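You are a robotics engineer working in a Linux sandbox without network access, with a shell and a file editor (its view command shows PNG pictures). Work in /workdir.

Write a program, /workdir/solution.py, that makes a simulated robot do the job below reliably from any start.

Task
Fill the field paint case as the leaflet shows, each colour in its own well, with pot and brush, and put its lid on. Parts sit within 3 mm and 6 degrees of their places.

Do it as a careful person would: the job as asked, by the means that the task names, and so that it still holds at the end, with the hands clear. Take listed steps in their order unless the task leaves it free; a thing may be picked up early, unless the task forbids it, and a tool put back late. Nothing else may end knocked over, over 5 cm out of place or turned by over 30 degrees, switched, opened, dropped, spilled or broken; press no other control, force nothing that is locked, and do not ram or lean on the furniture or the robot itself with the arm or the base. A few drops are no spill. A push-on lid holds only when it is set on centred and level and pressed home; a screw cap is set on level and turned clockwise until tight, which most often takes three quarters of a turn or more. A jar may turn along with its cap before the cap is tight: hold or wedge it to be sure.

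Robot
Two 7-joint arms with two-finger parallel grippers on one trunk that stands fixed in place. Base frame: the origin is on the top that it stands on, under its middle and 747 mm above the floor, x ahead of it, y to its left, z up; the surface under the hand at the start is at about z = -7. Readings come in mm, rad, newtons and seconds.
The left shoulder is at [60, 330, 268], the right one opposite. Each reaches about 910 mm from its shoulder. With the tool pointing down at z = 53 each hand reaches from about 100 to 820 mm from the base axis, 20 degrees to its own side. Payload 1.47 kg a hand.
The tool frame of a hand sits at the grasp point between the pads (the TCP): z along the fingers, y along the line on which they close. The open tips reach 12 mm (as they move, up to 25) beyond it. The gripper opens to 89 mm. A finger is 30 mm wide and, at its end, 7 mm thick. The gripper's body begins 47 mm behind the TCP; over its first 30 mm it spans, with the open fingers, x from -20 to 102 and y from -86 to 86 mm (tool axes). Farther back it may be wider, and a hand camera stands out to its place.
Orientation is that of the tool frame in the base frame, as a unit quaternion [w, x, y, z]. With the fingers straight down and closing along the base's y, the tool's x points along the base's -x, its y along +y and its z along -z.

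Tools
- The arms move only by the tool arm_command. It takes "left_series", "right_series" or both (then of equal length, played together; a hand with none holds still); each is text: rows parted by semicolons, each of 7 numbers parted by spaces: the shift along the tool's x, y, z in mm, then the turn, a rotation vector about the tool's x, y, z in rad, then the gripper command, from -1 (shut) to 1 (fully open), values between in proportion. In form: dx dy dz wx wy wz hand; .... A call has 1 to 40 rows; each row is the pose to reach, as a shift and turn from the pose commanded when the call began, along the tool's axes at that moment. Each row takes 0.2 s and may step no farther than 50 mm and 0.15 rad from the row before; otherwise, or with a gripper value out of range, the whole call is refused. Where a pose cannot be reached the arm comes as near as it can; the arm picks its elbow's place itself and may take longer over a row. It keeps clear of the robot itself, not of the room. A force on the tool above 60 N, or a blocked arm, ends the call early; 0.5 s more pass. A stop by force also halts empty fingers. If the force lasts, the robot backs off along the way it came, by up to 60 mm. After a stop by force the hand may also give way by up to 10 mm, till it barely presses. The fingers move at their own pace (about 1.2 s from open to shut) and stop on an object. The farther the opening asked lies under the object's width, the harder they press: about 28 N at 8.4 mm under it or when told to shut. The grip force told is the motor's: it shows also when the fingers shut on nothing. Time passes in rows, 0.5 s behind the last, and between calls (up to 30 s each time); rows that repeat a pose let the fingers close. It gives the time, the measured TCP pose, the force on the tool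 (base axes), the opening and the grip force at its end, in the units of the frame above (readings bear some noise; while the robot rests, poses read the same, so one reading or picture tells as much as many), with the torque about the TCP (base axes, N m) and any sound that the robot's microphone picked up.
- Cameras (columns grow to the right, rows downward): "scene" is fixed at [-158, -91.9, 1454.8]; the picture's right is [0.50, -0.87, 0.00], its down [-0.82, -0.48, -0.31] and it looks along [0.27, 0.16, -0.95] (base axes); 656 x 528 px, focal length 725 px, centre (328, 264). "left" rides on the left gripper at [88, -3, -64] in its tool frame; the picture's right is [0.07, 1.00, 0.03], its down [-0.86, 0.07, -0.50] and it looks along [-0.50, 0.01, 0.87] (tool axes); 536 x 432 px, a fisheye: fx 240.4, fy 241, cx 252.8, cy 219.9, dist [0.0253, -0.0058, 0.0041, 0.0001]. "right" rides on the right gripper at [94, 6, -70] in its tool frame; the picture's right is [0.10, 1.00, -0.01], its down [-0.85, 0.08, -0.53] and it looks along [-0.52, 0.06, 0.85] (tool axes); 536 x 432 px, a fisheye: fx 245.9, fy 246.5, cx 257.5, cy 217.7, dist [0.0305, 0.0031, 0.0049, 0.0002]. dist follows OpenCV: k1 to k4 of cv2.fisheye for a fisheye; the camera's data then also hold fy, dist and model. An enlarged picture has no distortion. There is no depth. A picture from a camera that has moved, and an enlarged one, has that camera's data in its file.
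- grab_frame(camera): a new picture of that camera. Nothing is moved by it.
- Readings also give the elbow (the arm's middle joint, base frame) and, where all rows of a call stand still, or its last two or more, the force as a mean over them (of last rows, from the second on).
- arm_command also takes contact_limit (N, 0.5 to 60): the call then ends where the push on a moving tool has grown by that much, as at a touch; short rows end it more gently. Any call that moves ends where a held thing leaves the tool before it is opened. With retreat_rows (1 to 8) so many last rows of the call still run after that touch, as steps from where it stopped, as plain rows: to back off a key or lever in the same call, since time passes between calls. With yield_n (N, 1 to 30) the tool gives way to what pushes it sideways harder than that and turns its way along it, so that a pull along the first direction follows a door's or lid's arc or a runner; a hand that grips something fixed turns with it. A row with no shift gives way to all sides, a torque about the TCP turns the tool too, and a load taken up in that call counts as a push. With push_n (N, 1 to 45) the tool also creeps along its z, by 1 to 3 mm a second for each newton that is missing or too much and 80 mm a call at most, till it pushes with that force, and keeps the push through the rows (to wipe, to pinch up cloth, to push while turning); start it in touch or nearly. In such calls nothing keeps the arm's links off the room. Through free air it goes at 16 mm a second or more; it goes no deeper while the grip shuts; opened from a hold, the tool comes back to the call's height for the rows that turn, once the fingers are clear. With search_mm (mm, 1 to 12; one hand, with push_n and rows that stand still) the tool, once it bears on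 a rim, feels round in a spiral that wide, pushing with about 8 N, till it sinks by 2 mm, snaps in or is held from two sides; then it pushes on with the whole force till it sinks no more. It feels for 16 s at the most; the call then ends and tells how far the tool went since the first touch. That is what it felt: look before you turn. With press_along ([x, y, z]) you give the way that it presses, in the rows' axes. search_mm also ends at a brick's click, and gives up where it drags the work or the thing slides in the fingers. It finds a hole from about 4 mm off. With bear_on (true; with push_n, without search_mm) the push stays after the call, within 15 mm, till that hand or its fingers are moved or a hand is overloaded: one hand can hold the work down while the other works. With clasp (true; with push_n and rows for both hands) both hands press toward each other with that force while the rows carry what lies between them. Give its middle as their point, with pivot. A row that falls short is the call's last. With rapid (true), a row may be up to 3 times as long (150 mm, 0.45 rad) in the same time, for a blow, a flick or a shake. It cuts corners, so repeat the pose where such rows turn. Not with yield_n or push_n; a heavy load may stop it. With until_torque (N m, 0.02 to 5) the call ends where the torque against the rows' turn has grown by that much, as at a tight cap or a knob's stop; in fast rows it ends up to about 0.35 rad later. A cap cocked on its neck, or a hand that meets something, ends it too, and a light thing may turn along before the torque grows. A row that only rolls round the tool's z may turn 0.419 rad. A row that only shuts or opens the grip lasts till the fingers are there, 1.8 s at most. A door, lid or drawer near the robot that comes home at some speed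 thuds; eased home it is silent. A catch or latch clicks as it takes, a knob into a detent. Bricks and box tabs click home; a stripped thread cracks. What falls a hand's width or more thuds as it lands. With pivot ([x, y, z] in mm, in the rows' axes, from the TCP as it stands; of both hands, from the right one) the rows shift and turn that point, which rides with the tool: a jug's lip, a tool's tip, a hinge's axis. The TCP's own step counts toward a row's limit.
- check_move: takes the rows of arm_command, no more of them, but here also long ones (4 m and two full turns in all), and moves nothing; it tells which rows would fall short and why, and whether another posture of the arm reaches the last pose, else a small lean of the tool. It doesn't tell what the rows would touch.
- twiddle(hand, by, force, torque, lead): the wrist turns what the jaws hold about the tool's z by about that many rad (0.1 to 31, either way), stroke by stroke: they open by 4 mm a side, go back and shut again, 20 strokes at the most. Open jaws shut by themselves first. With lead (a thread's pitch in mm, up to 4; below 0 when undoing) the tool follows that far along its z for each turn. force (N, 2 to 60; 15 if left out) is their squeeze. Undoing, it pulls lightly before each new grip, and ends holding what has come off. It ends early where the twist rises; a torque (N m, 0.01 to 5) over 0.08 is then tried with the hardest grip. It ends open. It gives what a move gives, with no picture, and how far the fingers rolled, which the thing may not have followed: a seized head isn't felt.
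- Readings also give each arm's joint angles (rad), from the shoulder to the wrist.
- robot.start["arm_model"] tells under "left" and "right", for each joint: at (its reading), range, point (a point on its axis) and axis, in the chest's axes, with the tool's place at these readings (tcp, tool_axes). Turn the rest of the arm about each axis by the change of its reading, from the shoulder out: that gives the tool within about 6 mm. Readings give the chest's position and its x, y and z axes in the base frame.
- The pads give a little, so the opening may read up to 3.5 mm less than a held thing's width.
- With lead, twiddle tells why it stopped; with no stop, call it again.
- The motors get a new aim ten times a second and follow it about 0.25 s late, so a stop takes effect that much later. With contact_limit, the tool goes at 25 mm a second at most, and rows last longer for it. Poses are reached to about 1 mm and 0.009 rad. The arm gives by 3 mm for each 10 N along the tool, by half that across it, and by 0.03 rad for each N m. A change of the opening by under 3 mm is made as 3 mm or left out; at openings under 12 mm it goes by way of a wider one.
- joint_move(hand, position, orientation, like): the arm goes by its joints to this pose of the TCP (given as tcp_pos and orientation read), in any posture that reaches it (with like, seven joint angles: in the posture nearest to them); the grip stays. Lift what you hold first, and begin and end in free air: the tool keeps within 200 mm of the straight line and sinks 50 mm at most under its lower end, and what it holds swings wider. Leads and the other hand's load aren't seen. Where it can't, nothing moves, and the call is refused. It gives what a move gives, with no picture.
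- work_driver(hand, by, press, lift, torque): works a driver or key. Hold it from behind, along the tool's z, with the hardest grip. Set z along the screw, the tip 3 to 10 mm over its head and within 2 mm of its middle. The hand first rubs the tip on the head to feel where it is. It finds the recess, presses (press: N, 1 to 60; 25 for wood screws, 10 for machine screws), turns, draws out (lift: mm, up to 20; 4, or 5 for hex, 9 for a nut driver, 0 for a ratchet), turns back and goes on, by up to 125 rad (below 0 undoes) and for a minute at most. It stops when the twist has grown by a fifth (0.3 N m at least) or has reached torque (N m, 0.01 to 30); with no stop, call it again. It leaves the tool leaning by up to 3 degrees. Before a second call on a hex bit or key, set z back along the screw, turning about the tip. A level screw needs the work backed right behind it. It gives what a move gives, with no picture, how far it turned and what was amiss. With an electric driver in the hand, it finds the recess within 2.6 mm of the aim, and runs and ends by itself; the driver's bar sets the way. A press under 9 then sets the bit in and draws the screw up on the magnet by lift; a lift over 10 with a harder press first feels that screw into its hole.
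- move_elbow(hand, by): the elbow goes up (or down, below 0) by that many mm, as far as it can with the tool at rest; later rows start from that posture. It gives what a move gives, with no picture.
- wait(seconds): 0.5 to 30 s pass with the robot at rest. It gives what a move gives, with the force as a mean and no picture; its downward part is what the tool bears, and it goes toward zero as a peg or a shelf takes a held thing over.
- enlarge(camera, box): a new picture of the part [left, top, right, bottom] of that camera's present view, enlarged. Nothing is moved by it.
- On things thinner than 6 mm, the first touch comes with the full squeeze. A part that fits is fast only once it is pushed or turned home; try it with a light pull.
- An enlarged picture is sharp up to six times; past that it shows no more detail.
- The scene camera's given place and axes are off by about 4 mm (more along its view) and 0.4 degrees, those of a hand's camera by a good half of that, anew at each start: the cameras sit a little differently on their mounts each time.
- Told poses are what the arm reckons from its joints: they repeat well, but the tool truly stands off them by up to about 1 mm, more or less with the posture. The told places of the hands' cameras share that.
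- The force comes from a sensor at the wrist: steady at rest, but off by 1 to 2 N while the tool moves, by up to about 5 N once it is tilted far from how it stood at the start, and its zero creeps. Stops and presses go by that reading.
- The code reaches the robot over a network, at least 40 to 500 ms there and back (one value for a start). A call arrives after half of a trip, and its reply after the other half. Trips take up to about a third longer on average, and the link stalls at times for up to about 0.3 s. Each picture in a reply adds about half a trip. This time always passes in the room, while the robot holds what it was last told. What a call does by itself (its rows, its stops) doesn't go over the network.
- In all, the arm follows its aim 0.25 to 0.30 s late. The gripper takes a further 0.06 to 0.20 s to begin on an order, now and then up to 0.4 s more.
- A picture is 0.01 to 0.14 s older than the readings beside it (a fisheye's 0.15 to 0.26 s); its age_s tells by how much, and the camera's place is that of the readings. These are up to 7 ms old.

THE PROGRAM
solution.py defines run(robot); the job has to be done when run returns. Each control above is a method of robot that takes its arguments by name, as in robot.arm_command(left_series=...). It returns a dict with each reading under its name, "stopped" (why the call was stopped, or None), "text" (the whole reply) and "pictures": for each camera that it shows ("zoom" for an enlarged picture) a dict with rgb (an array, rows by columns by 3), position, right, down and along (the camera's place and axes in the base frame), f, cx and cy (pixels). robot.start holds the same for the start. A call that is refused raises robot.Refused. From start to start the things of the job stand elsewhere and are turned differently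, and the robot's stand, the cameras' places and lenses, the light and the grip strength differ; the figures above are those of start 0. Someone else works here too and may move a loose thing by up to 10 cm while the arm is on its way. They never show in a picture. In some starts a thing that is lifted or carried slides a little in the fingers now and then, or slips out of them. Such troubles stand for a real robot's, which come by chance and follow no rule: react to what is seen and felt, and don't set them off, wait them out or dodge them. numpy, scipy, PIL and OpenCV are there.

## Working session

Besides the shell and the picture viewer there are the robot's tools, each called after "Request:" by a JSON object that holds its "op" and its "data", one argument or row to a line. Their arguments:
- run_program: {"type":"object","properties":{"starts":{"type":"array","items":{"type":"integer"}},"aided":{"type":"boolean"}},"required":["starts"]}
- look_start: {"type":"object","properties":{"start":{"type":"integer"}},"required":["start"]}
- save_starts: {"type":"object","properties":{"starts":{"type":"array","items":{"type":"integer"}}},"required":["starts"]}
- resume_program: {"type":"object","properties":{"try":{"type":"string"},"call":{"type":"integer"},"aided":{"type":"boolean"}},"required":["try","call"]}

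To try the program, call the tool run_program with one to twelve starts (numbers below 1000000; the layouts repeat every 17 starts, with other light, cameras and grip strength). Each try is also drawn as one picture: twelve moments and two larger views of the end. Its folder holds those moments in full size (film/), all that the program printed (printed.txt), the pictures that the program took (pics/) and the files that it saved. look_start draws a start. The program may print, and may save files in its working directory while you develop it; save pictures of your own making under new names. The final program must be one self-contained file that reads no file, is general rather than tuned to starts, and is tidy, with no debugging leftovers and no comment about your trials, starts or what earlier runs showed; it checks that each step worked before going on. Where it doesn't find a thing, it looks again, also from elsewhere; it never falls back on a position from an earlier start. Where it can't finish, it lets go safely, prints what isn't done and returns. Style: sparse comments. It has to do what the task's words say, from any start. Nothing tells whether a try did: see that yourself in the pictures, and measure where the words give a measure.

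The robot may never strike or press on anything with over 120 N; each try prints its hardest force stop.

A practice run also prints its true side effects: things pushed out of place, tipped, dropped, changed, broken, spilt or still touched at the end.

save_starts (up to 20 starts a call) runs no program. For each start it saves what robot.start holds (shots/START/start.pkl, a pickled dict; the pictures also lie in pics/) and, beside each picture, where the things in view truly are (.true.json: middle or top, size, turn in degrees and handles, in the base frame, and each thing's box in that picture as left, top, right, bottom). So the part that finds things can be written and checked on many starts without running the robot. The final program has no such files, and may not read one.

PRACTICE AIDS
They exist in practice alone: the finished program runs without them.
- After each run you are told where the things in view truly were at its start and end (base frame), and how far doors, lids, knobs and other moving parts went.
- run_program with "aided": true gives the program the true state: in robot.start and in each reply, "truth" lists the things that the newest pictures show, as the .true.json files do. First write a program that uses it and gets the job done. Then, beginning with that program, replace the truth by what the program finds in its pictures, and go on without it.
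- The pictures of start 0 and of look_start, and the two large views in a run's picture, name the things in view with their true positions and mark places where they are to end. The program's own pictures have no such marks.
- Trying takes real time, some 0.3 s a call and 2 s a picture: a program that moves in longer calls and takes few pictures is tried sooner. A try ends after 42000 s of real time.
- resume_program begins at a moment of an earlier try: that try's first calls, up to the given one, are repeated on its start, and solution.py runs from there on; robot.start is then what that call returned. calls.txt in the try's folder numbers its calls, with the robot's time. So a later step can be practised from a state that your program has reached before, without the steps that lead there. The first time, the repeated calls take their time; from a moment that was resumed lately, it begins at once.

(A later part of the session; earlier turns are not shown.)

```bash
cd /workdir && cat src/d_shapes.py src/e_find.py src/f_parts.py
```

```text
# ---------------------------------------------------------------- the shapes

# Case frame: origin on the white insert, x toward the pot's well, y toward the first row.
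CASE_OUTER, CASE_INNER = (246.0, 155.2), (236.8, 146.0)
CASE_TOP, CASE_FOOT, WELL_DEPTH = 17.6, 8.7, 3.4
WELL_SIZE = (21.05, 32.2)
WELLS = [(-97.58 + 26.52 * k, y) for y in (40.81, -9.28) for k in range(6)]
SLOT, SLOT_SIZE = (-31.56, -50.0), (125.2, 11.66)
POT_WELL = (84.24, 15.25)
BOARD_SIZE, BOARD_THICK = (757.0, 312.5), 10.5
# Pans, pot and brush have their origin in the middle; the brush's x runs to its tip.
PAN_SIZE, CAKE_SIZE = (20.8, 32.05, 11.85), (18.75, 29.95)
BAND_LOW, BAND_HIGH, PAN_RIM = -1.45, 4.0, 5.2
POT_RADIUS, POT_BORE, POT_HEIGHT = 18.9, 16.0, 20.0
BRUSH_SIZE, FERRULE = (123.0, 11.3, 11.3), 20.8
# Lid frame: origin on top of the frame, under the knob.
LID_THICK, LID_FOOT = 4.3, 10.0
WINDOW_SIZE, WINDOW_X = (92.95, 127.15), 62.48
KNOB_SIZE = (15.1, 41.35, 19.0)
# The leaflet's picture from above: its scale, and the sheet about its middle.
PLAN_SCALE, SHEET_BOX = 0.44, ([-360, -70, -150], [90, 270, 6])


def case_outline(scale, filled=()):
    """Filled holds the seats (their places) whose edges are covered."""
    outline = Outline("blue", scale)
    holes = {well: rectangle(WELL_SIZE, well, 4) for well in WELLS}
    holes[SLOT], holes[POT_WELL] = rectangle(SLOT_SIZE, SLOT, 4), circle(POT_RADIUS, POT_WELL)
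    for place, ring in holes.items():
        if all(norm(seat - place) > 5 for seat in filled):
            outline.wall(ring, -1, -1, -WELL_DEPTH, 0)
    outline.wall(rectangle(CASE_INNER, step=5, trim=12), -1, 1, 0, CASE_TOP)
    for point, out in rectangle(CASE_OUTER, step=5, trim=5):
        outline.level_edge(point, out, CASE_TOP, -out, (-out, 0))
        outline.level_edge(point, out, 1 - CASE_FOOT, -out, (out, 0))
    return outline


def lid_outline(scale):
    outline = Outline("blue", scale)
    outline.wall(rectangle(CASE_OUTER, step=5, trim=5), 1, -1, -LID_THICK, 0)
    for side in (-1, 1):
        outline.wall(rectangle(WINDOW_SIZE, (side * WINDOW_X, 0), 5, 3), -1, 1, -0.5, 0)
    return outline


def board_outline(scale):
    outline = Outline("warm", scale, 3.0)
    for point, out in rectangle(BOARD_SIZE, step=8, trim=5):
        outline.level_edge(point, out, 0, out)
    return outline


def pan_outline(scale):
    outline = Outline("white", scale, 4.0)
    half = np.array(PAN_SIZE) / 2
    bottom = 0.3 - half[2]
    for point, out in rectangle(CAKE_SIZE, step=2):
        outline.level_edge(point, out, PAN_RIM, out, (Z, 0.2), (out, -0.3))
        outline.level_edge(point, out, PAN_RIM + 0.35, out, (Z + 0.75 * out, 0), (-out, 0.3))
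    for point, out in rectangle(PAN_SIZE[:2], step=2):
        outline.level_edge(point - 0.05 * out, out, PAN_RIM, -out, (Z + 0.75 * out, 0), (-out, 0))
        outline.level_edge(point, out, PAN_RIM, -Z, (-Z, 0), (out, 0.4))
        outline.level_edge(point + 0.2 * out, out, BAND_HIGH, Z - out, (Z, 0.5), (out, 0))
        outline.level_edge(point + 0.2 * out, out, BAND_HIGH, Z, (-Z, -0.5), (out, 0.4))
        outline.level_edge(point + 0.2 * out, out, BAND_LOW, -Z, (out, 0.3))
        outline.level_edge(point, out, bottom, Z, (Z, 0), (out, 0.6))
        outline.level_edge(point, out, bottom, -out, (-Z, 0.2), (-out, 0))
    for out, side in itertools.product((X, Y, -X, -Y), (-1, 1)):
        end = side * np.cross(Z, out)
        for z in np.linspace(bottom + 0.8, BAND_LOW - 0.8, 3):
            outline.add((out + end) * half + z * Z, Z, -end, (out, 0.6), (-end, 0))
    return outline


def pot_outline(scale):
    outline = Outline("bright", scale, 2.5, signed=False)
    for radius in (POT_RADIUS, POT_BORE):
        for point, out in circle(radius, count=72):
            outline.level_edge(point, out, POT_HEIGHT / 2 - 0.7, out)
    return outline


def brush_outline(scale):
    """The red handle: its silhouette, its end and its border with the ferrule."""
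    outline = Outline("red", scale, 6.0)
    end, radius = BRUSH_SIZE[0] / 2, BRUSH_SIZE[1] / 2
    for angle in range(0, 360, 10):
        out = about(X, angle) @ Z
        for x in np.arange(8 - end, FERRULE - 2, 1.5):
            outline.add(x * X + radius * out, X, -out, (out, -0.087), (-out, -0.087))
        outline.add(FERRULE * X + radius * out, np.cross(X, out), -X, (out, 0.55))
        outline.add(-end * X + 0.62 * radius * out, np.cross(X, out), X, (out, 0.55), (X, 0))
        outline.add(-end * X + 0.62 * radius * out, np.cross(X, out), X, (-out, 0.55), (-X, 0))
    return outline


# ---------------------------------------------------------------- finding things

def directions(vectors, signed):
    """Where the sign of an edge is open, the angles are doubled."""
    x, y = vectors[..., 0], vectors[..., 1]
    return vectors if signed else np.stack([x * x - y * y, 2 * x * y], -1)


def plan_slopes(views, outline, z, low, high, cell):
    """Directions of the feature's slopes on a map of the level z, from all these views."""
    xs, ys = np.meshgrid(np.arange(low[0], high[0], cell), np.arange(low[1], high[1], cell))
    places = np.dstack([xs, ys, np.full_like(xs, z)])
    total, count = np.zeros((*xs.shape, 2), np.float32), np.zeros(xs.shape, np.float32)
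    for view in views:
        pixels = view.project(places)
        shown = cv2.erode(view.shows(pixels).astype(np.uint8), np.ones((5, 5)))
        if not shown.any():
            continue
        blur = 0.6 * cell * np.median(view.density(places[shown > 0]))
        level = sample(cv2.GaussianBlur(getattr(view, outline.feature), (0, 0), blur), pixels)
        slopes = np.dstack([cv2.Sobel(level, -1, 1, 0), cv2.Sobel(level, -1, 0, 1)]) / 4
        slopes /= np.hypot(norm(slopes), outline.contrast)[..., None]
        total += directions(slopes, outline.signed) * shown[..., None]
        count += shown
    return total / np.maximum(count, 1)[..., None]


def likely_places(views, outline, z, low, high, cell, yaws, count=4):
    """Level poses within these bounds at which the outline agrees best with the pictures."""
    points, _, rise = outline.visible(1e4 * Z)
    half = int(norm(points[:, :2]).max() / cell) + 2
    slopes = plan_slopes(views, outline, z + np.median(points[:, 2]),
                         np.subtract(low[:2], half * cell), np.add(high[:2], (half + 1) * cell), cell)
    best, best_yaw = -np.inf, 0.0
    for yaw in yaws:
        R = about(Z, yaw)
        at = np.round(points @ R.T / cell).astype(int) + half
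        stamp = np.zeros((2 * half + 1, 2 * half + 1, 2), np.float32)
        np.add.at(stamp, (at[:, 1], at[:, 0]), directions((rise @ R.T)[:, :2], outline.signed))
        score = cv2.matchTemplate(slopes, stamp, cv2.TM_CCORR)
        best, best_yaw = np.maximum(best, score), np.where(score > best, yaw, best_yaw)
    for _ in range(count):
        row, column = np.unravel_index(best.argmax(), best.shape)
        yield Pose([low[0] + column * cell, low[1] + row * cell, z], about(Z, best_yaw[row, column]))
        cv2.circle(best, (int(column), int(row)), int(14 / cell), -1e6, -1)


def best_of(fits):
    return max(fits, key=lambda fit: fit[1], default=(None, 0.0))


def four_corners(contour):
    hull = cv2.convexHull(contour).astype(np.float32)
    if len(hull) < 4:
        return None
    quad = cv2.approxPolyN(hull, 4).reshape(-1, 2)
    return quad if cv2.contourArea(contour) > 0.72 * cv2.contourArea(quad) else None


def even_patches(view, z):
    """Corners of the evenly coloured patches that could be a face of a pan."""
    density = view.density(view.on_level(np.array(view.hidden.shape[::-1]) / 2, z))
    blur = max(0.3, 0.25 * density)
    tone = np.log(cv2.GaussianBlur(view.rgb, (0, 0), blur) + 50)
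    slope = np.hypot(cv2.Sobel(tone, -1, 1, 0), cv2.Sobel(tone, -1, 0, 1)).max(2) * np.hypot(1, blur) / 8
    for limit in (0.045, 0.02):
        count, labels, boxes, middles = cv2.connectedComponentsWithStats(np.uint8(slope < limit), connectivity=4)
        areas = boxes[:, 4] / view.density(view.on_level(middles, z)) ** 2
        for label in np.flatnonzero((areas > 25) & (areas < 1200) & (np.arange(count) > 0)):
            patch = cv2.dilate(np.uint8(labels == label), np.ones((3, 3)), iterations=int(1.5 + blur))
            quad = four_corners(cv2.findContours(patch, cv2.RETR_EXTERNAL, cv2.CHAIN_APPROX_SIMPLE)[0][0])
            if quad is not None and view.shows(quad).all():
                yield quad


def pan_guesses(view, quad, z, scale):
    """Poses of a pan that would show such a patch at about this height."""
    flat = view.on_level(quad, z)
    sides = sorted([flat[1] - flat[0] + flat[2] - flat[3], flat[2] - flat[1] + flat[3] - flat[0]], key=norm)
    short, long = norm(np.array(sides)) / 2 / scale
    if not 13 < long < 48:
        return
    half = np.array(PAN_SIZE) * scale / 2
    face = Pose(flat.mean(0), about(Z, bearing(sides[1]) - 90))
    if 14 < short < 24 and 25 < long < 36:
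        yield face + -half[2] * Z
        yield face @ Pose(-half[2] * Z, about(Y, 180))
    if short < 9:
        lying = Pose(-half[0] * Z, about(Y, 90)) if long > 25 else Pose(-half[1] * Z, about(Y, 90) @ about(Z, 90))
        for spin in (0, 180):
            yield face.spun(spin) @ lying @ Pose(-(BAND_LOW + BAND_HIGH) / 2 * Z)
    if 6 < short < 34:
        cake = np.array([[1, 1, 0], [1, -1, 0], [-1, -1, 0], [-1, 1, 0]]) * [*CAKE_SIZE, 0] * scale / 2
        clockwise = quad if cv2.contourArea(quad, True) > 0 else quad[::-1]
        for first in (0, 1):
            image = (np.roll(clockwise, first, 0) - view.centre) / view.f
            for spin in cv2.solvePnPGeneric(cake, image, np.eye(3), None, flags=cv2.SOLVEPNP_IPPE)[1]:
                guess = Pose(face.p, view.camera.R @ turn(spin))
                misfit = norm(view.project(guess(cake)) - np.roll(clockwise, first, 0)).max()
                if misfit < 3 * view.density(face.p):
                    yield guess.backed(PAN_RIM * scale)


def pan_colour(view, pose, scale):
    """The paint's colour as a share of the pan's own white, or None where too little shows."""
    look = unit(pose.inv(view.camera.p))
    if look[2] > 0.45:
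        paint = grid(np.linspace(-7, 7, 5), np.linspace(-12, 12, 7), [PAN_RIM + 0.5])
        rim = rectangle(np.add(CAKE_SIZE, 1.15), step=2)
        white = [point + PAN_RIM * Z for point, out in rim if out @ look > -0.45]
    else:
        side = [point for point, out in rectangle(PAN_SIZE[:2], step=2, trim=3) if out @ look > 0.3]
        paint, white = [p + 1.3 * Z for p in side], [p - 3.2 * Z for p in side]
    if not len(white):
        return None
    paint, white = (view.colours(pose(np.multiply(points, scale))) for points in (paint, white))
    if min(len(paint), len(white)) < 5:
        return None
    return np.median(paint, 0) / np.maximum(np.median(white, 0), 1)


def colour_gaps(first, second):
    """Squared differences between two lists of colours; hue counts for more than lightness."""
    def spread(colours):
        colours = np.array(colours)
        mean = colours.mean(1, keepdims=True)
        return np.c_[(colours - mean) / (mean + 0.35), 1.3 * mean]
    return ((spread(first)[:, None] - spread(second)) ** 2).sum(2)


def read_plan(view):
    """The leaflet's picture from above: the wells' colours, the brush's way round and the picture's pose."""
    frame = np.uint8(view.blue > 0.16 * view.rgb[..., 2] + np.median(view.blue[view.white > np.median(view.white)]) / 4)
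    outer = np.float32([[-1, 1], [1, 1], [1, -1], [-1, -1]] * np.array(CASE_OUTER) / 2)
    found = []
    for contour in cv2.findContours(cv2.morphologyEx(frame, cv2.MORPH_CLOSE, np.ones((3, 3))),
                                    cv2.RETR_LIST, cv2.CHAIN_APPROX_SIMPLE)[0]:
        quad = four_corners(contour) if cv2.contourArea(contour) > 6000 else None
        if quad is None or not view.shows(quad).all():
            continue
        for first in range(4):
            image = np.roll(quad if cv2.contourArea(quad, True) > 0 else quad[::-1], first, 0)
            mapping = cv2.getPerspectiveTransform(outer, image)

            def printed(xs, ys):
                places = grid(xs, ys).reshape(len(xs), len(ys), 2)
                return sample(view.rgb, cv2.perspectiveTransform(places, mapping))

            def tint(xs, ys):
                return printed(xs, ys) / np.maximum(printed(xs, [-36, -34, -32]).mean(1, keepdims=True), 1)

            columns = [np.array([c for c in x + np.linspace(-6, 6, 9) if abs(c) > 10]) for x, _ in WELLS]
            swatches = [tint(xs, y + np.linspace(-11, 11, 9)) for xs, (_, y) in zip(columns, WELLS)]
            colours = [np.median(swatch, (0, 1)) for swatch in swatches]
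            unevenness = np.mean([swatch.std(1).mean() for swatch in swatches])
            distinct = (colour_gaps(colours, colours) + np.eye(12)).min() > 0.01
            if distinct and unevenness < 0.03:
                ends = [tint(SLOT[0] + side * np.linspace(30, 52, 6), [SLOT[1]]).mean((0, 1)) for side in (-1, 1)]
                tip_to_pot = ends[0][0] / ends[0][1] > ends[1][0] / ends[1][1]
                _, spin, shift = cv2.solvePnP(np.c_[outer, np.zeros(4)] * PLAN_SCALE, (image - view.centre) / view.f,
                                              np.eye(3), None, flags=cv2.SOLVEPNP_IPPE)
                found.append(((colours, tip_to_pot, view.camera @ Pose(shift.ravel(), turn(spin))),
                              cv2.contourArea(quad)))
    return best_of(found)[0]


def calibrate(views, poses, mount, fitted_scale, scale):
    """The camera's true mount, the case's pose and (if not given) its scale, from several views of it."""
    outline, first = case_outline(fitted_scale), poses[0]
    matches = [outline.match(view, pose, 1.0)[:3] for view, pose in zip(views, poses)]

    def unpack(v):
        case = Pose(first.p + v[6:9], about(Z, first.yaw + v[9]))
        return mount @ Pose(v[:3], turn(v[3:6] / 100)), case, scale or 1 + v[10] / 100

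    def misses(v):
        new_mount, case, size = unpack(v)
        rows = [((view.project(case(size / fitted_scale * points), view.tool @ new_mount) - pixels) * normals).sum(1)
                / view.density(first.p) for view, (points, pixels, normals) in zip(views, matches)]
        return np.concatenate(rows + [0.4 * v[:3], 2 * v[3:6], 0.01 * v[6:]])

    result = least_squares(misses, np.zeros(11), loss="soft_l1", f_scale=0.2)
    return *unpack(result.x), np.percentile(abs(result.fun), 88)


# ---------------------------------------------------------------- the parts

Sighting = namedtuple("Sighting", "pose quality view colour")
Grip = namedtuple("Grip", "cost tool width arm spread", defaults=(None, 0.0))
NEARBY, SAME_HEIGHT = (30, 30, 8, 30, 30, 40), (30, 30, 0.4, 0.4, 0.4, 40)


class Part:
    """A loose thing with its seat in the case's frame."""

    twins = [np.eye(3), about(Z, 180)]
    foot = 4.65
    pitches = range(-30, 61, 10)
    inset, engaged, rise, depth = 1.6, 2.0, 2.6, WELL_DEPTH
    likely, sure, margin = 0.38, 0.5, 12.0
    cell, finest, yaws, give = 1.0, 0.4, [0], NEARBY
    push, vantage, slip_pitches = 6.0, (0, 0, -35), (-15, 0, 15)

    def __init__(self, name, scale, outline, boxes, place):
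        self.name, self.scale, self.outline = name, scale, outline
        self.boxes = np.array(boxes, float) * scale
        self.low, self.high = self.boxes[:, 0].min(0), self.boxes[:, 1].max(0)
        self.seat = Pose(np.multiply(place, scale))
        self.pose, self.lost, self.seated = None, True, False
        self.thickness = min(self.high - self.low)
        self.failed_grips = []

    def surroundings(self, pose):
        return pose(corners(self.low - [self.margin, self.margin, 0], self.high + [self.margin, self.margin, 0]))

    def guesses(self, view, middle, radius):
        """Poses worth a fit, for a part that stands at the height of middle."""
        return likely_places([view], self.outline, middle[2] - self.low[2], middle - radius, middle + radius,
                             self.cell, self.yaws, 3)

    def fit(self, view, guess, give=NEARBY):
        finest = max(self.finest, 1.1 / view.density(guess.p))
        reaches = [reach for reach in (3 * self.cell, 1.5 * self.cell, 0.7) if reach > finest] + [finest]
        return Sighting(*self.outline.fit([view], guess, reaches, give), view, None)

    def crossed(self, sightings):
        """One sighting out of several from different sides, which fix the part's height."""
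        best = max(sightings, key=lambda seen: seen.quality)
        rays = [unit(seen.pose.p - seen.view.camera.p) for seen in sightings]
        across = [1.01 * np.eye(3) - np.outer(ray, ray) for ray in rays]
        middle = np.linalg.solve(sum(across), sum(weight @ seen.pose.p for weight, seen in zip(across, sightings)))
        reaches = (4 * self.cell, 2 * self.cell, self.cell, max(self.finest, 0.5))
        pose, quality = best_of(self.outline.fit([seen.view for seen in sightings], Pose(middle, one.pose.R), reaches)
                                for one in sightings)
        note("crossed", len(sightings), pose.p, quality, rel(best.pose, self.like(pose, best.pose)))
        return best._replace(pose=pose, quality=quality) if quality > self.sure else best

    def like(self, pose, other):
        """The same placement, turned as nearly like the other as the part's symmetry allows."""
        return min((pose @ Pose(R=twin) for twin in self.twins), key=lambda twin: twin.apart(other)[1])

    def sits(self, case):
        offset = (case @ self.seat).inv @ self.like(self.pose, case @ self.seat)
        return offset.near(Pose(), 2.4, 4.0)

    def grips(self, pose, square):
        """Ways to take the part as it lies. Square ones leave its foot free for the seat."""
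        options = grid((0, 7, -7), (0, 2, -2, 5, -5), (0, 1, 2, 3)) if square else grid(self.pitches, range(-12, 13, 4), (0, 2.5))
        for cost, handle, half in self.handles(square):
            half = np.multiply(half, self.scale)
            face = grid(np.linspace(-0.9, 0.9, 7), [0], np.linspace(-0.95, 0.95, 20)) * half
            tips = grid((-15, 15), (-half[1] - 9, half[1] + 9), [0])
            up = Z if square else (pose @ handle).R[2]
            for pitch, shift, back in options:
                pads = Pose(R=FINGERS_DOWN @ about(Y, pitch)) @ Pose(shift * X)
                lean = 180 - (pose @ handle @ pads).tilt
                if lean > 62:
                    continue
                room = (pads(tips) @ up).min() + abs(up) @ half - (self.foot if square else 2.5)
                pads = pads.backed(back - min(room / -(pads.R[:, 2] @ up), 6.0))
                local = pads.inv(face)
                share = np.mean((abs(local[:, 0]) < 14) & (local[:, 2] < 0))
                if share >= 0.25:
                    effort = cost + 30 * max(0.0, 0.6 - share) + 0.2 * abs(shift) + back + lean / 8 + square * abs(pitch)
                    yield Grip(effort, handle @ pads.backed(tip_reach(2 * half[1])), 2 * half[1])

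    def corner(self, sides):
        return np.r_[sides * self.high[:2], self.low[2]]

    def way_in(self, sides):
        """Poses in the seat's frame: one corner dips in and finds the walls, then the rest follows."""
        corner, (length, width, _) = self.corner(sides), self.high - self.low
        tilt = self.rise * np.array([-sides[1] / width, sides[0] / length, 0])
        low = self.depth - self.engaged
        for out, height, tilted in ((-self.inset, self.depth + 2.5, 1), (-self.inset, low, 1), (1.0, low, 1),
                                    (1.3, low, 0), (0, -0.5, 0)):
            R = turn(tilted * tilt)
            yield Pose(corner + np.r_[out * sides, height] - R @ corner, R)


class Pan(Part):
    pitches = range(-170, 181, 10)

    def __init__(self, number, scale, colour):
        half = np.array(PAN_SIZE) / 2
        super().__init__(f"pan {number + 1}", scale, pan_outline(scale), [(-half, half)],
                         [*WELLS[number], half[2] - WELL_DEPTH])
        self.colour = colour

    def guesses(self, view, middle, radius):
        top = middle[2] + PAN_SIZE[2] * self.scale
        return [guess for quad in even_patches(view, top) for guess in pan_guesses(view, quad, top, self.scale)]

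    def fit(self, view, guess, give=NEARBY):
        seen = super().fit(view, guess, give)
        return seen._replace(colour=pan_colour(view, seen.pose, self.scale))

    def handles(self, square):
        """Places for the pads: the cost, a frame whose y is the closing line, and half the size there."""
        width, length, height = np.array(PAN_SIZE) / 2
        for spin in (0, 180):
            yield 0, Pose().spun(spin), (width, length, height)
            yield 8, Pose().spun(spin + 90), (length, width, height)
            for side in () if square else (-1, 1):
                yield 25, Pose().spun(spin + side * bearing((length, width))), (4, np.hypot(width, length), height)


class Pot(Part):
    twins = [about(Z, spin) for spin in range(0, 360, 30)]
    foot, likely = 6.5, 0.55

    def __init__(self, scale):
        super().__init__("pot", scale, pot_outline(scale), round_boxes(POT_RADIUS, -POT_HEIGHT / 2, POT_HEIGHT / 2),
                         [*POT_WELL, POT_HEIGHT / 2 - WELL_DEPTH])

    def like(self, pose, other):
        return pose.spun((pose.inv @ other).yaw)

    def corner(self, sides):
        return super().corner(unit(sides))

    def handles(self, square):
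        for twin in self.twins:
            yield 0, Pose(R=twin), (8, POT_RADIUS, POT_HEIGHT / 2)


class Brush(Part):
    twins = [about(X, roll) for roll in (0, 8, -8, 14, -14)]
    foot, pitches = 1.4, (0, 15, -15, 30)
    cell, finest, yaws, give = 2.0, 1.0, range(0, 180, 6), SAME_HEIGHT
    push, slip_pitches = 0.0, [0]

    def __init__(self, scale, tip_to_pot):
        half = np.array(BRUSH_SIZE) / 2
        super().__init__("brush", scale, brush_outline(scale), [(-half, half)], [*SLOT, half[2] - WELL_DEPTH])
        self.seat = self.seat.spun(0 if tip_to_pot else 180)

    def fit(self, view, guess, give=NEARBY):
        def golden(pose):
            colours = view.colours(pose(grid(FERRULE + np.arange(3, 15, 2), (-2, 0, 2), [3]) * self.scale))
            return np.median((colours[:, 1] - colours[:, 2]) / (colours[:, 1] + 10)) if len(colours) else 0.2

        pose = super().fit(view, guess, give).pose
        other_way = pose @ Pose((FERRULE - BRUSH_SIZE[0] / 2) * self.scale * X, about(Z, 180))
        return super().fit(view, max((pose, other_way), key=golden), give)

    def like(self, pose, other):
        _, y, z = pose.R.T @ other.R[:, 2]
        return pose @ Pose(R=turn(np.arctan2(-y, z) * X))

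    def handles(self, square):
        for x, spin in itertools.product(range(-44, 13, 6), (0, 180)):
            yield abs(x + 8) / 3, Pose(x * self.scale * X).spun(spin), (12, BRUSH_SIZE[1] / 2, BRUSH_SIZE[2] / 2)

    def way_in(self, sides):
        return [Pose([0.4, 0, 6]), Pose([0.4, 0, -0.7])]


class Lid(Part):
    foot, pitches = 4.0, (0, 15, -15, 30)
    inset, engaged, rise, depth = 2.0, 3.0, 4.5, LID_FOOT - LID_THICK
    cell, yaws = 2.5, range(0, 180, 4)
    push, vantage = 45.0, (-35, 0, -40)

    def __init__(self, scale):
        (x, y), (window_x, window_y) = np.array(CASE_OUTER) / 2, np.array(WINDOW_SIZE) / 2
        knob = np.array(KNOB_SIZE) / 2
        bars = [(-x, -y, x, -window_y), (-x, window_y, x, y), (-x, -y, -WINDOW_X - window_x, y),
                (WINDOW_X + window_x, -y, x, y), (window_x - WINDOW_X, -y, WINDOW_X - window_x, y)]
        boxes = [([*bar[:2], -LID_FOOT], [*bar[2:], 0]) for bar in bars] + [(knob * [-1, -1, 0], knob * [1, 1, 2])]
        super().__init__("lid", scale, lid_outline(scale), boxes, [0, 0, CASE_TOP + LID_THICK])
        self.thickness = KNOB_SIZE[0] * scale

    def sits(self, case):
        """The lid hides the case, but only lies this low with its foot inside the walls."""
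        seat, rim = case @ self.seat, corners(self.low, self.high)
        offsets = self.like(self.pose, seat)(rim) - seat(rim)
        return norm(offsets).max() < 8 and abs(offsets[:, 2]).max() < 2.5

    def handles(self, square):
        width, length, height = np.array(KNOB_SIZE) / 2
        for spin in (0, 180):
            yield 0, Pose(height * self.scale * Z).spun(spin + 90), (length, width, height)
            yield 25, Pose(height * self.scale * Z).spun(spin), (width, length, height)
```

```bash
cd /workdir && cat src/g_room.py src/h_scout.py
```

```text
# ---------------------------------------------------------------- the room and the ways through it

MAST_BOXES = round_boxes(52, -20, 115) + [([-300, -45, 0], [10, 45, 600])]
BASE_BOXES = round_boxes(62, -20, 170) + round_boxes(78, 170, 330)
SHOULDER_BOXES = round_boxes(96, -100, 100)
SIDE_REACH, TALLEST_PART, PILE_HEIGHT = 730.0, 30.0, 90.0
HOVER, SWING_SAG = 35.0, 50.0


class Room:
    """What stands about, as far as it has been seen."""

    def __init__(self, arms):
        self.arms, self.scale = arms, 1.0
        self.case = self.board = self.leaflet = None
        self.parts, self.clutter = [], []
        self.case_in_doubt = True
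        self.board_top = self.table_top = 0.0

    def on_board(self, points, margin=0.0):
        return (abs(self.board.inv(points)[..., :2]) < np.multiply(BOARD_SIZE, self.scale) / 2 - margin).all(-1)

    def in_case(self, points):
        return (abs(self.case.inv(points)[..., :2]) < np.multiply(CASE_INNER, self.scale) / 2).all(-1)

    def floor(self, points, margin=0.0):
        outside = np.where(self.on_board(points, margin), self.board_top, self.table_top)
        return np.where(self.in_case(points), self.case.p[2], outside)

    def settled(self, part, seen):
        """The seen pose, rid of such errors in tilt and distance as a picture from afar leaves."""
        pose, ray = seen.pose, seen.pose.p - seen.view.camera.p
        upward = max([*pose.R.T, *-pose.R.T], key=lambda axis: axis[2])
        if not self.in_case(pose.p) and norm(upward[:2]) * max(part.high - part.low) < norm(ray) / 55:
            pose = Pose(pose.p, turn(np.cross(upward, Z)) @ pose.R)
        points = pose(grid(*np.linspace(part.low, part.high, 9).T))
        gap = (points[:, 2] - self.floor(points, 1.0)).min()
        return pose + -gap * ray / ray[2] if abs(gap) < (norm(ray) - 170) / 25 else pose

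    def tall_things(self):
        things = [blocks(MAST_BOXES)] + [blocks(BASE_BOXES, Pose(arm.shoulder * [1, 1, 0])) for arm in self.arms]
        return things + ([blocks([SHEET_BOX], self.leaflet)] if self.leaflet else [])

    @property
    def carrier(self):
        return next((arm for arm in self.arms if arm.part), None)

    def other(self, arm):
        return self.arms[arm is self.arms[0]]

    def keep_out(self, arm, headroom=0.0):
        """What a travelling hand stays out of: all that could lie on the table, seen or not."""
        top = self.board_top + TALLEST_PART + headroom
        things = self.tall_things() + [blocks([([-2e3, -2e3, -99], [2e3, 2e3, top])]),
                                       blocks(SHOULDER_BOXES, Pose(self.other(arm).shoulder))]
        if self.board:
            side = BOARD_SIZE[0] * self.scale / 2 + 50
            things.append(blocks([([side, -900, 0], [2e3, 900, PILE_HEIGHT]),
                                  ([-2e3, -900, 0], [-side, 900, PILE_HEIGHT])], self.board.at_height(self.table_top)))
        return np.concatenate(things + self.part_blocks())

    def place(self, part):
        return self.case @ part.seat if part.seated else part.pose

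    def part_blocks(self, without=None):
        left_out = [without] + [arm.part for arm in self.arms]
        return [blocks(part.boxes, self.place(part)) for part in self.parts if not part.lost and part not in left_out]

    def case_walls(self):
        (x, y), (inner_x, inner_y) = np.array(CASE_OUTER) / 2, np.array(CASE_INNER) / 2
        walls = [(-x, -y, x, -inner_y), (-x, inner_y, x, y), (-x, -y, -inner_x, y), (inner_x, -y, x, y)]
        return blocks(self.scale * np.array([([*w[:2], -CASE_FOOT], [*w[2:], CASE_TOP]) for w in walls]), self.case)

    def standing_things(self, without):
        return np.concatenate(self.tall_things() + self.clutter + self.part_blocks(without) + [self.case_walls()])

    def obstacles(self, without):
        floors = [blocks([([-2e3, -2e3, -99], [2e3, 2e3, self.table_top])])]
        for size, pose in ((BOARD_SIZE, self.board), (CASE_INNER, self.case)):
            x, y = np.multiply(size, self.scale) / 2
            floors.append(blocks([([-x, -y, -30], [x, y, 0])], pose))
        return np.concatenate(floors + [self.standing_things(without)])

    def sideways(self, points):
        return abs((self.case or Pose().spun(-90)).inv(points)[..., 0])

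    def suits(self, arm, joints):
        """The arm stays over the work area, where there is no wall, and its wrist well above it."""
        pivots, now = arm.forward(joints)[1], arm.forward(arm.joints)[1]
        limit = max(SIDE_REACH if self.case else 0, self.sideways(arm.shoulder) + 45, self.sideways(now).max() + 5)
        return self.sideways(pivots).max() < limit and joints[1] > min(-1.15, arm.joints[1] - 0.02) and pivots[5, 2] > 130

    def reaches(self, arm, *poses):
        return all(joints is not None and self.suits(arm, joints) for joints in map(arm.solve, poses))

    def route(self, arm, goal):
        """Stops (pose, joint angles) in free air, from above the hand to above the goal; or None."""
        keep_out = self.keep_out(arm, 0.0 if arm.part else SWING_SAG)

        def above(pose):
            inward = unit((arm.station(arm.front_heading(pose), 400, 0).p - pose.p) * [1, 1, 0])
            for rise, shift in sorted(grid(range(0, 200, 10), (0, 25, 50, 80)), key=sum):
                stop = pose + rise * Z + shift * inward
                if clearance(arm.body(stop), keep_out) >= 6 and (rise + shift == 0 or self.reaches(arm, stop)):
                    return stop
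            return None

        def in_front(pose):
            R = about(Z, arm.sense * arm.front_heading(pose) - bearing(pose.p - arm.shoulder))
            return Pose(arm.shoulder - R @ arm.shoulder, R) @ pose

        def along(postures, step):
            for start, end in zip(postures, postures[1:]):
                count = int((abs(end - start) * [1, 1, 1, 0.7, 0.5, 0.5, 0.3]).max() / step) + 1
                yield from ((arm.forward(joints)[0], joints) for joints in np.linspace(start, end, count + 1)[1:])

        first, last = above(arm.aim) or arm.aim.at_height(max(arm.aim.p[2], self.board_top + 130)), above(goal)
        if last is None or not self.reaches(arm, last, goal):
            return None
        start = arm.joints if first.near(arm.aim, 1, 1) or arm.solve(first) is None else arm.solve(first)
        least = min(3.0, clearance(arm.body(first), keep_out) - 1)
        detours = ([end + 50 * Z for end in (first, last)], [in_front(end) for end in (first, last)],
                   [arm.station(arm.front_heading(end), 400, 220) for end in (first, last)])
        longest = [detours[1][0], *detours[2], detours[1][1]]
        for between in [[]] + [some for both in detours for some in (both[1:], both[:1], both)] + [longest]:
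            postures = [start] + [arm.solve(stop) for stop in (*between, last)]
            if all(joints is not None for joints in postures) and all(
                    self.suits(arm, joints) and clearance(arm.body(pose), keep_out) >= least
                    for pose, joints in along(postures, 0.05)):
                stops = list(along(postures, 0.1 if arm.part else 1.2))
                return [(first, start), *stops[:-1], (last, postures[-1])]
        return None


def strain(arm, pose):
    """A cost for turning the wrist far from mid-range."""
    return (wrap(pose.yaw - arm.outward(pose.p)) / 55) ** 2


class Planner:
    """Chooses grips, and the poses in which held parts are let go."""

    def __init__(self, room):
        self.room = room

    def fits(self, part, tool, width, spread, least, obstacles=None):
        obstacles = self.room.obstacles(part) if obstacles is None else obstacles
        return clearance(blocks(finger_boxes(width, spread) + HAND_BOXES, tool), obstacles, 2.0) >= least

    def open_grips(self, part, pose, square):
        """The grips that a hand can take, cheapest first."""
        room, options = self.room, []
        obstacles = room.obstacles(part)
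        for grip, arm in itertools.product(part.grips(pose, square), room.arms):
            tool = pose @ grip.tool
            outside = abs(room.board.inv(tool([110, 0, -70]))[0]) - BOARD_SIZE[0] * room.scale / 2
            failures = sum(arm is other and tool.near(failed, 12, 15) for other, failed in part.failed_grips)
            cost = strain(arm, tool) + max(0.0, outside - 50) / 10 + norm(tool.p - arm.shoulder) / 100 + 20 * failures
            if failures < 2:
                options.append(grip._replace(cost=grip.cost + cost, arm=arm))
        in_reach = {}
        for grip in sorted(options, key=lambda grip: grip.cost):
            tool = pose @ grip.tool
            kind = grip.arm, tool.R.round(2).tobytes()
            if not in_reach.setdefault(kind, True):
                continue
            for spread in (8.0, 5.0, 3.0):
                if self.fits(part, tool, grip.width, spread, 0.8, obstacles):
                    in_reach[kind] = room.reaches(grip.arm, tool, tool.backed(HOVER))
                    if in_reach[kind]:
                        yield grip._replace(cost=grip.cost + 8 - spread, spread=spread)
                    break

    def seating(self, arm, part, held, width):
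        """The cost of putting the part in when it is held so, and its pose in the case; or None."""
        room, options = self.room, []
        things = room.standing_things(part)
        hand = finger_boxes(width, 2.5) + HAND_BOXES
        for twin in part.twins:
            place = part.seat @ Pose(R=twin)
            tool = room.case @ place @ held.inv
            tips = tool(grid((-15, 15), (-width / 2 - 9, width / 2 + 9), [tip_reach(width)]))
            short = room.case.p[2] + 0.7 - tips[:, 2].min()
            if short > (5.5 if isinstance(part, Brush) else 1.3):
                continue
            place, tool = place + max(short, 0) * Z, tool + max(short, 0) * Z
            spare = clearance(blocks(hand, tool), things, 3.0)
            if spare > -0.5 and room.reaches(arm, tool, tool + HOVER * Z):
                options.append((strain(arm, tool) + 2 * (3 - spare) + (180 - tool.tilt), place))
        return min(options, key=lambda option: option[0], default=None)

    def direct_grips(self, part, pose):
        """The grips with which the part can go straight to its seat, best first."""
        waiting = []
        for grip in self.open_grips(part, pose, True):
            while waiting and waiting[0].cost <= grip.cost:
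                yield waiting.pop(0)
            seating = self.seating(grip.arm, part, part.like(grip.tool.inv, Pose(R=FINGERS_DOWN)), grip.width)
            if seating:
                waiting = sorted(waiting + [grip._replace(cost=grip.cost + seating[0])], key=lambda grip: grip.cost)
        yield from waiting

    def grips_for(self, part):
        yield from self.direct_grips(part, part.pose)
        for grip in itertools.islice(self.open_grips(part, part.pose, False), 400):
            if self.stopover(grip.arm, part, grip.tool.inv, grip.width):
                yield grip

    def free_spots(self, part):
        room = self.room
        radius = norm(part.high[:2])
        spots = room.board(grid(np.arange(-350, 351, 25), np.arange(-125, 126, 25), [0]))
        spots = spots[room.on_board(spots, min(radius + 15, 60))]
        things, taken = room.standing_things(part), []
        for spot in sorted(spots, key=lambda spot: norm(spot - part.pose.p)):
            if all(norm(spot - other) > 45 for other in taken) and \
                    clearance(blocks(round_boxes(max(radius, 45), 0, 40), Pose(spot)), things) > 0:
                taken.append(spot)
                yield spot

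    def stopover(self, arm, part, held, width):
        """A tool pose that sets the part on the board, better placed for the next grip; or None."""
        def tilt(pitch):
            return Pose(R=FINGERS_DOWN @ about(Y, pitch) @ held.R).tilt

        pitch = min(range(-20, 51, 2), key=tilt)
        upright = tilt(pitch) < 32
        if not upright:
            pitch = min(range(-20, 61, 2), key=lambda pitch: abs(tilt(pitch) - 90))
            if part.pose.tilt < 120 or abs(tilt(pitch) - 90) > 12:
                return None
        room, hand = self.room, finger_boxes(width, 6.0) + HAND_BOXES
        things = room.standing_things(part)
        for spot, yaw in itertools.product(self.free_spots(part), (0, 45, -45, 90, -90, 135, -135)):
            lying = Pose(spot, about(Z, arm.outward(spot) + yaw) @ FINGERS_DOWN @ about(Y, pitch) @ held.R)
            lying += (spot[2] - lying(corners(part.low, part.high))[:, 2].min()) * Z
            tool = lying @ held.inv
            if norm((spot - arm.shoulder)[:2]) > 250 and clearance(blocks(hand, tool), things) > 6 \
                    and room.reaches(arm, tool, tool + 45 * Z, tool.backed(HOVER)) \
                    and (not upright or any(self.direct_grips(part, lying.levelled().at_height(spot[2] - part.low[2])))):
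                return tool
        return None


# ---------------------------------------------------------------- moving about and looking

LOOKS = (350, (0, 45, -45, 90, -90, 135, -135)), (300, (70, -70, 115, -115, 20, -20))


class Scout:
    """Takes the hands about the room and keeps its picture up to date."""

    def __init__(self, room):
        self.room = room

    def park(self, arm):
        room = self.room
        outward = np.clip(560 - room.sideways(arm.shoulder), -20, 300) if room.case else 0
        if not arm.parked:
            goal = arm.station(-np.degrees(np.arcsin(outward / 330)), 330, 240)
            route = room.route(arm, goal)
            if route is None or not self.follow(arm, goal, route):
                raise Trouble(f"the {arm.name} arm cannot make room")
            arm.parked = True

    def follow(self, arm, goal, route):
        """A load goes low and by rows; an empty hand goes high and by the joints."""
        if arm.part:
            path = steps(arm.aim, [pose for pose, _ in route], mm=35)
            if not arm.can_follow(path + [goal]):
                return False
            arm.play(path)
        else:
            if not arm.aim.near(route[0][0], 1, 1):
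                arm.move(route[0][0])
            if not all(arm.swing(*stop) for stop in route[1:]):
                return False
        if not arm.aim.near(goal, 1, 1):
            if not arm.can_follow([goal]):
                return False
            arm.approach(goal)
        return True

    def travel(self, arm, goal):
        """Go there with the other arm out of the way; tells whether there was a way."""
        route = self.room.route(arm, goal)
        if route is None:
            return False
        self.park(self.room.other(arm))
        arm.parked = False
        return self.follow(arm, goal, route)

    def face(self, target, distance, yaws=LOOKS[0][1], pitches=(10, 0, 20, -10, 30, -20, -30), arms=None):
        """Bring a hand's camera before the target, by the earliest choices that work; gives that arm, or None."""
        arms = sorted(arms or self.room.arms, key=lambda arm: norm(arm.shoulder - target))
        ranks = itertools.product(range(len(arms)), range(len(yaws)), range(len(pitches)))
        for rank in sorted(ranks, key=lambda rank: np.dot(rank, (6, 0.5, 1))):
            arm, yaw, pitch = arms[rank[0]], yaws[rank[1]], pitches[rank[2]]
            if self.travel(arm, arm.viewpoint(target, distance, arm.outward(target) + yaw, pitch)):
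                arm.grip(arm.opening if arm.part else FULL_GAP)
                return arm
        return None

    def case_edges(self):
        room = self.room
        return case_outline(room.scale, [part.seat.p[:2] / room.scale for part in room.parts if part.seated])

    def fit_case(self, views, middle, radius, yaws, give=LEVEL):
        outline = self.case_edges()
        places = likely_places(views, outline, middle[2], middle - radius, middle + radius, 2.5, yaws)
        return best_of(outline.fit(views, place, (12, 6, 3, 1.5, 1), give) for place in places)

    def overviews(self):
        """Wide pictures: about the case's last place, then of the whole table."""
        room = self.room
        arms = [room.carrier] if room.carrier else room.arms
        near = (self.face(room.case.p, *look, arms=arms) for look in (LOOKS if room.case else ()))
        far = (self.travel(arm, arm.station(heading, 470, 340)) and arm for heading in (40, 0) for arm in arms)
        for arm in filter(None, itertools.chain(near, far)):
            yield [arm.picture((left, -1.1), (left + 1.45, 0.35)) for left in (-1.3, -0.15)]

    def find_case(self):
        room = self.room
        middle = np.array([350, 0, room.case.p[2] if room.case else BOARD_THICK + CASE_FOOT])
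        yaws = room.case.yaw + np.arange(-80, 81, 4) if room.case else range(0, 360, 4)
        for views in self.overviews():
            case, quality = self.fit_case(views, middle, np.array([280, 600, 0]), yaws)
            note("find case", quality, case.p, case.yaw)
            if quality > 0.5:
                room.case, room.case_in_doubt = case, False
                return
        raise Trouble("the case is not to be seen")

    def case_view(self, arm, margin=10.0):
        x, y = np.multiply(CASE_OUTER, self.room.scale) / 2 + margin
        return arm.look(self.room.case(corners([-x, -y, 0], [x, y, CASE_TOP])))

    def calibrate(self, arm, scale=None):
        """Measure the camera's mount on the empty case, by sight and then by touch."""
        room, views, poses = self.room, [], []
        for distance, yaws, pitches in ((330, (0, -30, 30, -70), (0, 10, -10, 20, -20, 30)),
                                        (190, (-75, -50), (0, -15, 15, -30)), (190, (0, -20), (-28, -15, 35)),
                                        (150, (0, 20), (0, 8, -8, 16, -16)), (190, (75, 50), (0, -15, 15, -30))):
            if self.face(room.case.p, distance, yaws, pitches, [arm]):
                view = self.case_view(arm)
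                pose, quality = self.fit_case([view], room.case.p, 40, room.case.yaw + np.arange(-4, 5, 2), FREE)
                if quality > 0.6:
                    views.append(view)
                    poses.append(pose)
                    room.case = pose.levelled()
        if len(views) < 3:
            raise Trouble(f"the {arm.name} camera does not make out the case")
        *result, miss = calibrate(views, poses, arm.mount, room.scale, scale)
        note("calib", arm.name, len(views), miss, result[2] * 246)
        if miss > 1.5:
            raise Trouble(f"the {arm.name} camera's views of the case disagree")
        arm.mount, room.case, room.scale = result
        arm.mount += self.height_error(arm) * Z

    def height_error(self, arm):
        """By how much the camera sees the case too high, as the finger tips feel it."""
        room = self.room
        arm.grip(14)
        pokes = [room.case @ Pose([x, y, tip_reach(arm.gap)], about(Z, spin) @ FINGERS_DOWN)
                 for x, y in ((75, -35), (84, 52)) for spin in (0, 180)]
        for poke in sorted(pokes, key=lambda poke: round(strain(arm, poke) / 3)):
            if room.reaches(arm, poke) and self.travel(arm, poke + HOVER * Z):
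                poke = room.case.inv @ poke
                arm.pause()
                self.see_case(arm)
                poke = room.case @ poke
                arm.approach(poke + 8 * Z)
                touched = arm.move(poke + -5 * Z, mm=1.5, contact_limit=3)
                error = poke.p[2] - arm.pose.p[2]
                arm.move(poke + HOVER * Z)
                if touched:
                    note("touch", error)
                    room.case += -error * Z
                    return error
        return 0.0

    def see_case(self, arm):
        room, view = self.room, self.case_view(arm)
        for part in room.parts:
            if part.seated:
                view.hide_boxes(part.boxes, room.place(part))
        case, quality = self.case_edges().fit([view], room.case, (4, 2, 1, 0.6), LEVEL)
        note("case", quality, rel(room.case, case))
        if quality < 0.55:
            case, quality = self.fit_case([view], room.case.p, 25, room.case.yaw + np.arange(-8, 9, 2))
            note("case again", quality, rel(room.case, case))
        if quality < 0.45:
            room.case_in_doubt = True
            raise Trouble("the case is not where it was")
        room.case = case

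    def examine(self, arm, part, place, give=NEARBY):
        """The sightings of such a part in a close picture of that place, best first."""
        view = arm.look(part.surroundings(place))
        guesses = [place, *part.guesses(view, place.p + part.low[2] * Z, part.margin)]
        sightings = sorted((part.fit(view, guess, give) for guess in guesses), key=lambda seen: -seen.quality)
        note("exam", part.name, place.p, sightings[0].quality, sightings[0].pose.tilt, rel(place, sightings[0].pose))
        return [seen for seen in sightings if seen.quality > part.sure and not self.is_mirage(part, seen)]

    def is_mirage(self, part, seen):
        """Print on the leaflet and the pattern of the empty wells can look like parts."""
        room = self.room
        if not isinstance(part, Pan) or not room.in_case(seen.pose.p):
            return room.leaflet.inv(seen.pose.p)[2] < 0
        top = seen.pose(PAN_RIM * Z)
        ray = top - seen.view.camera.p
        spot = room.case.inv(top + ray * (room.case.p[2] - 1.5 - top[2]) / ray[2])
        lengthwise = abs(seen.pose.R[:, 1] @ room.case.R[:, 0]) < 0.12
        on_well = lengthwise and norm(np.multiply(WELLS, room.scale) - spot[:2]).min() < 3.5
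        return seen.quality < 0.62 and (on_well or seen.pose.tilt > 50)

    def scan(self, target, kinds, distance, yaws):
        """Look the table over around the target. Gives the picture, and what it shows that was not known."""
        arm = self.face(target, distance, yaws)
        if arm is None:
            return None, []
        view = arm.look(np.array([target + point for point, _ in circle(0.48 * distance)]))
        found = []
        for kind in kinds:
            known = [self.room.place(part).p for part in self.room.parts if type(part) is type(kind) and not part.lost]
            rough = [kind.fit(view, guess) for guess in kind.guesses(view, target, 0.5 * distance)]
            for seen in sorted(rough, key=lambda seen: -seen.quality):
                apart = [norm(view.project(place) - view.project(seen.pose.p)) / view.density(place) for place in known]
                if seen.quality > kind.likely and min(apart, default=99) > 8 and not self.is_mirage(kind, seen):
                    known.append(seen.pose.p)
                    close = [new for new in self.examine(arm, kind, seen.pose) if norm(new.pose.p - seen.pose.p) < 20]
                    found += [(kind, new) for new in close[:1]]
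        return view, found

    def table_places(self, second_look):
        columns, rows = ((-450, -225, 0, 225, 450), (-220, -10, 170)) if second_look else ((-340, -110, 120, 350), (-140, 105))
        places = [self.room.case([x, y, -CASE_FOOT]) for k, x in enumerate(columns) for y in rows[::(-1) ** k]]
        return [np.maximum(place, [100, -2e3, -2e3]) for place in places]

    def survey(self):
        """Find the board and every part; gives the sightings of the pans."""
        room, views, pans, others = self.room, [], [], {}
        pan, *singles = room.parts[len(WELLS) - 1:]
        for second_look in (False, True):
            for target in self.table_places(second_look):
                wanted = [part for part in singles if part not in others or others[part].quality < 0.7]
                if second_look and len(pans) >= len(WELLS) and len(others) == len(singles):
                    break
                view, found = self.scan(target, [pan] + wanted, *LOOKS[second_look])
                views += [view] if view else []
                for kind, seen in found:
                    if kind is not pan:
                        others[kind] = max(seen, others.get(kind, seen), key=lambda seen: seen.quality)
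                    elif not room.in_case(seen.pose.p):
                        same = [old for old in pans if norm((old.pose.p - seen.pose.p)[:2]) < 11]
                        pans = [old for old in pans if all(old is not twin for twin in same)]
                        pans.append(max(same + [seen], key=lambda seen: seen.quality))
        self.find_board(views)
        for part, seen in others.items():
            self.record(part, seen)
        self.find_clutter(views, [(pan, seen.pose) for seen in pans] + [(part, part.pose) for part in others])
        return pans

    def record(self, part, seen):
        pose = part.like(seen.pose, (part.pose or seen.pose).levelled())
        part.pose, part.lost = self.room.settled(part, seen._replace(pose=pose)), False

    def find_board(self, views):
        room = self.room
        room.board_top = room.case.p[2] - CASE_FOOT * room.scale
        room.table_top = room.board_top - BOARD_THICK * room.scale
        outline = board_outline(room.scale)
        places = likely_places(views, outline, room.board_top, room.case.p - 120, room.case.p + 120, 4.0,
                               room.case.yaw + np.arange(-15, 16, 1.0))
        room.board, quality = best_of(outline.fit(views, place, (10, 5, 2.5), RESTING) for place in places)
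        note("board", quality, rel(room.case, room.board))
        if quality < 0.3:
            raise Trouble("the board under the case is not to be made out")

    def find_clutter(self, views, known):
        """Note the wooden bits on the board, such as the brush's rests, as obstacles."""
        room, cell, height = self.room, 2.0, 10.0
        xs, ys = (np.arange(12 - half, half - 12, cell) for half in np.multiply(BOARD_SIZE, room.scale) / 2)
        places = room.board(grid(xs, ys, [height - 2])).reshape(len(xs), len(ys), 3)
        votes = np.zeros(places.shape[:2])
        for view in views:
            view.hide(room.case(corners([-125, -80, -CASE_FOOT], [125, 80, CASE_TOP]) * room.scale))
            for part, pose in known:
                view.hide(pose(corners(part.low, part.high)), 1.0)
            pixels = view.project(places)
            shown, warmth = view.shows(pixels), sample(view.warm, pixels)
            if shown.any():
                votes += shown * np.sign(warmth - np.median(warmth[shown]) - 22)
        _, _, patches, _ = cv2.connectedComponentsWithStats(np.uint8(votes > 0))
        for y, x, length, width, area in patches[1:]:
            if 3 <= area < 150:
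                low = np.array([xs[x] - cell / 2, ys[y] - cell / 2, 0])
                room.clutter.append(blocks([(low, low + [width * cell, length * cell, height])], room.board))
        note("clutter", [c[0, :2, :2].ravel().round() for c in room.clutter])

    def read_leaflet(self):
        """Gives the wells' colours, and whether the brush's tip points to the pot."""
        room = self.room
        for x, distance in ((165, 260), (165, 340), (30, 320), (-110, 320), (300, 320), (-250, 320)):
            target = room.case([x, 265, 30])
            for arm in sorted(room.arms, key=lambda arm: norm(arm.shoulder - target)):
                yaw = wrap(room.case.yaw + 90 - arm.outward(target))
                if self.face(target, distance, yaw + np.array([0, 25, -25, 50, -50]), (-24, -14, -4), [arm]):
                    plan = read_plan(arm.picture((-0.5, -0.6), (0.5, 0.3)))
                    if plan:
                        colours, tip_to_pot, room.leaflet = plan
                        note("leaflet", tip_to_pot, rel(room.case, room.leaflet))
                        return colours, tip_to_pot
        raise Trouble("the leaflet's picture from above is not to be seen")
```

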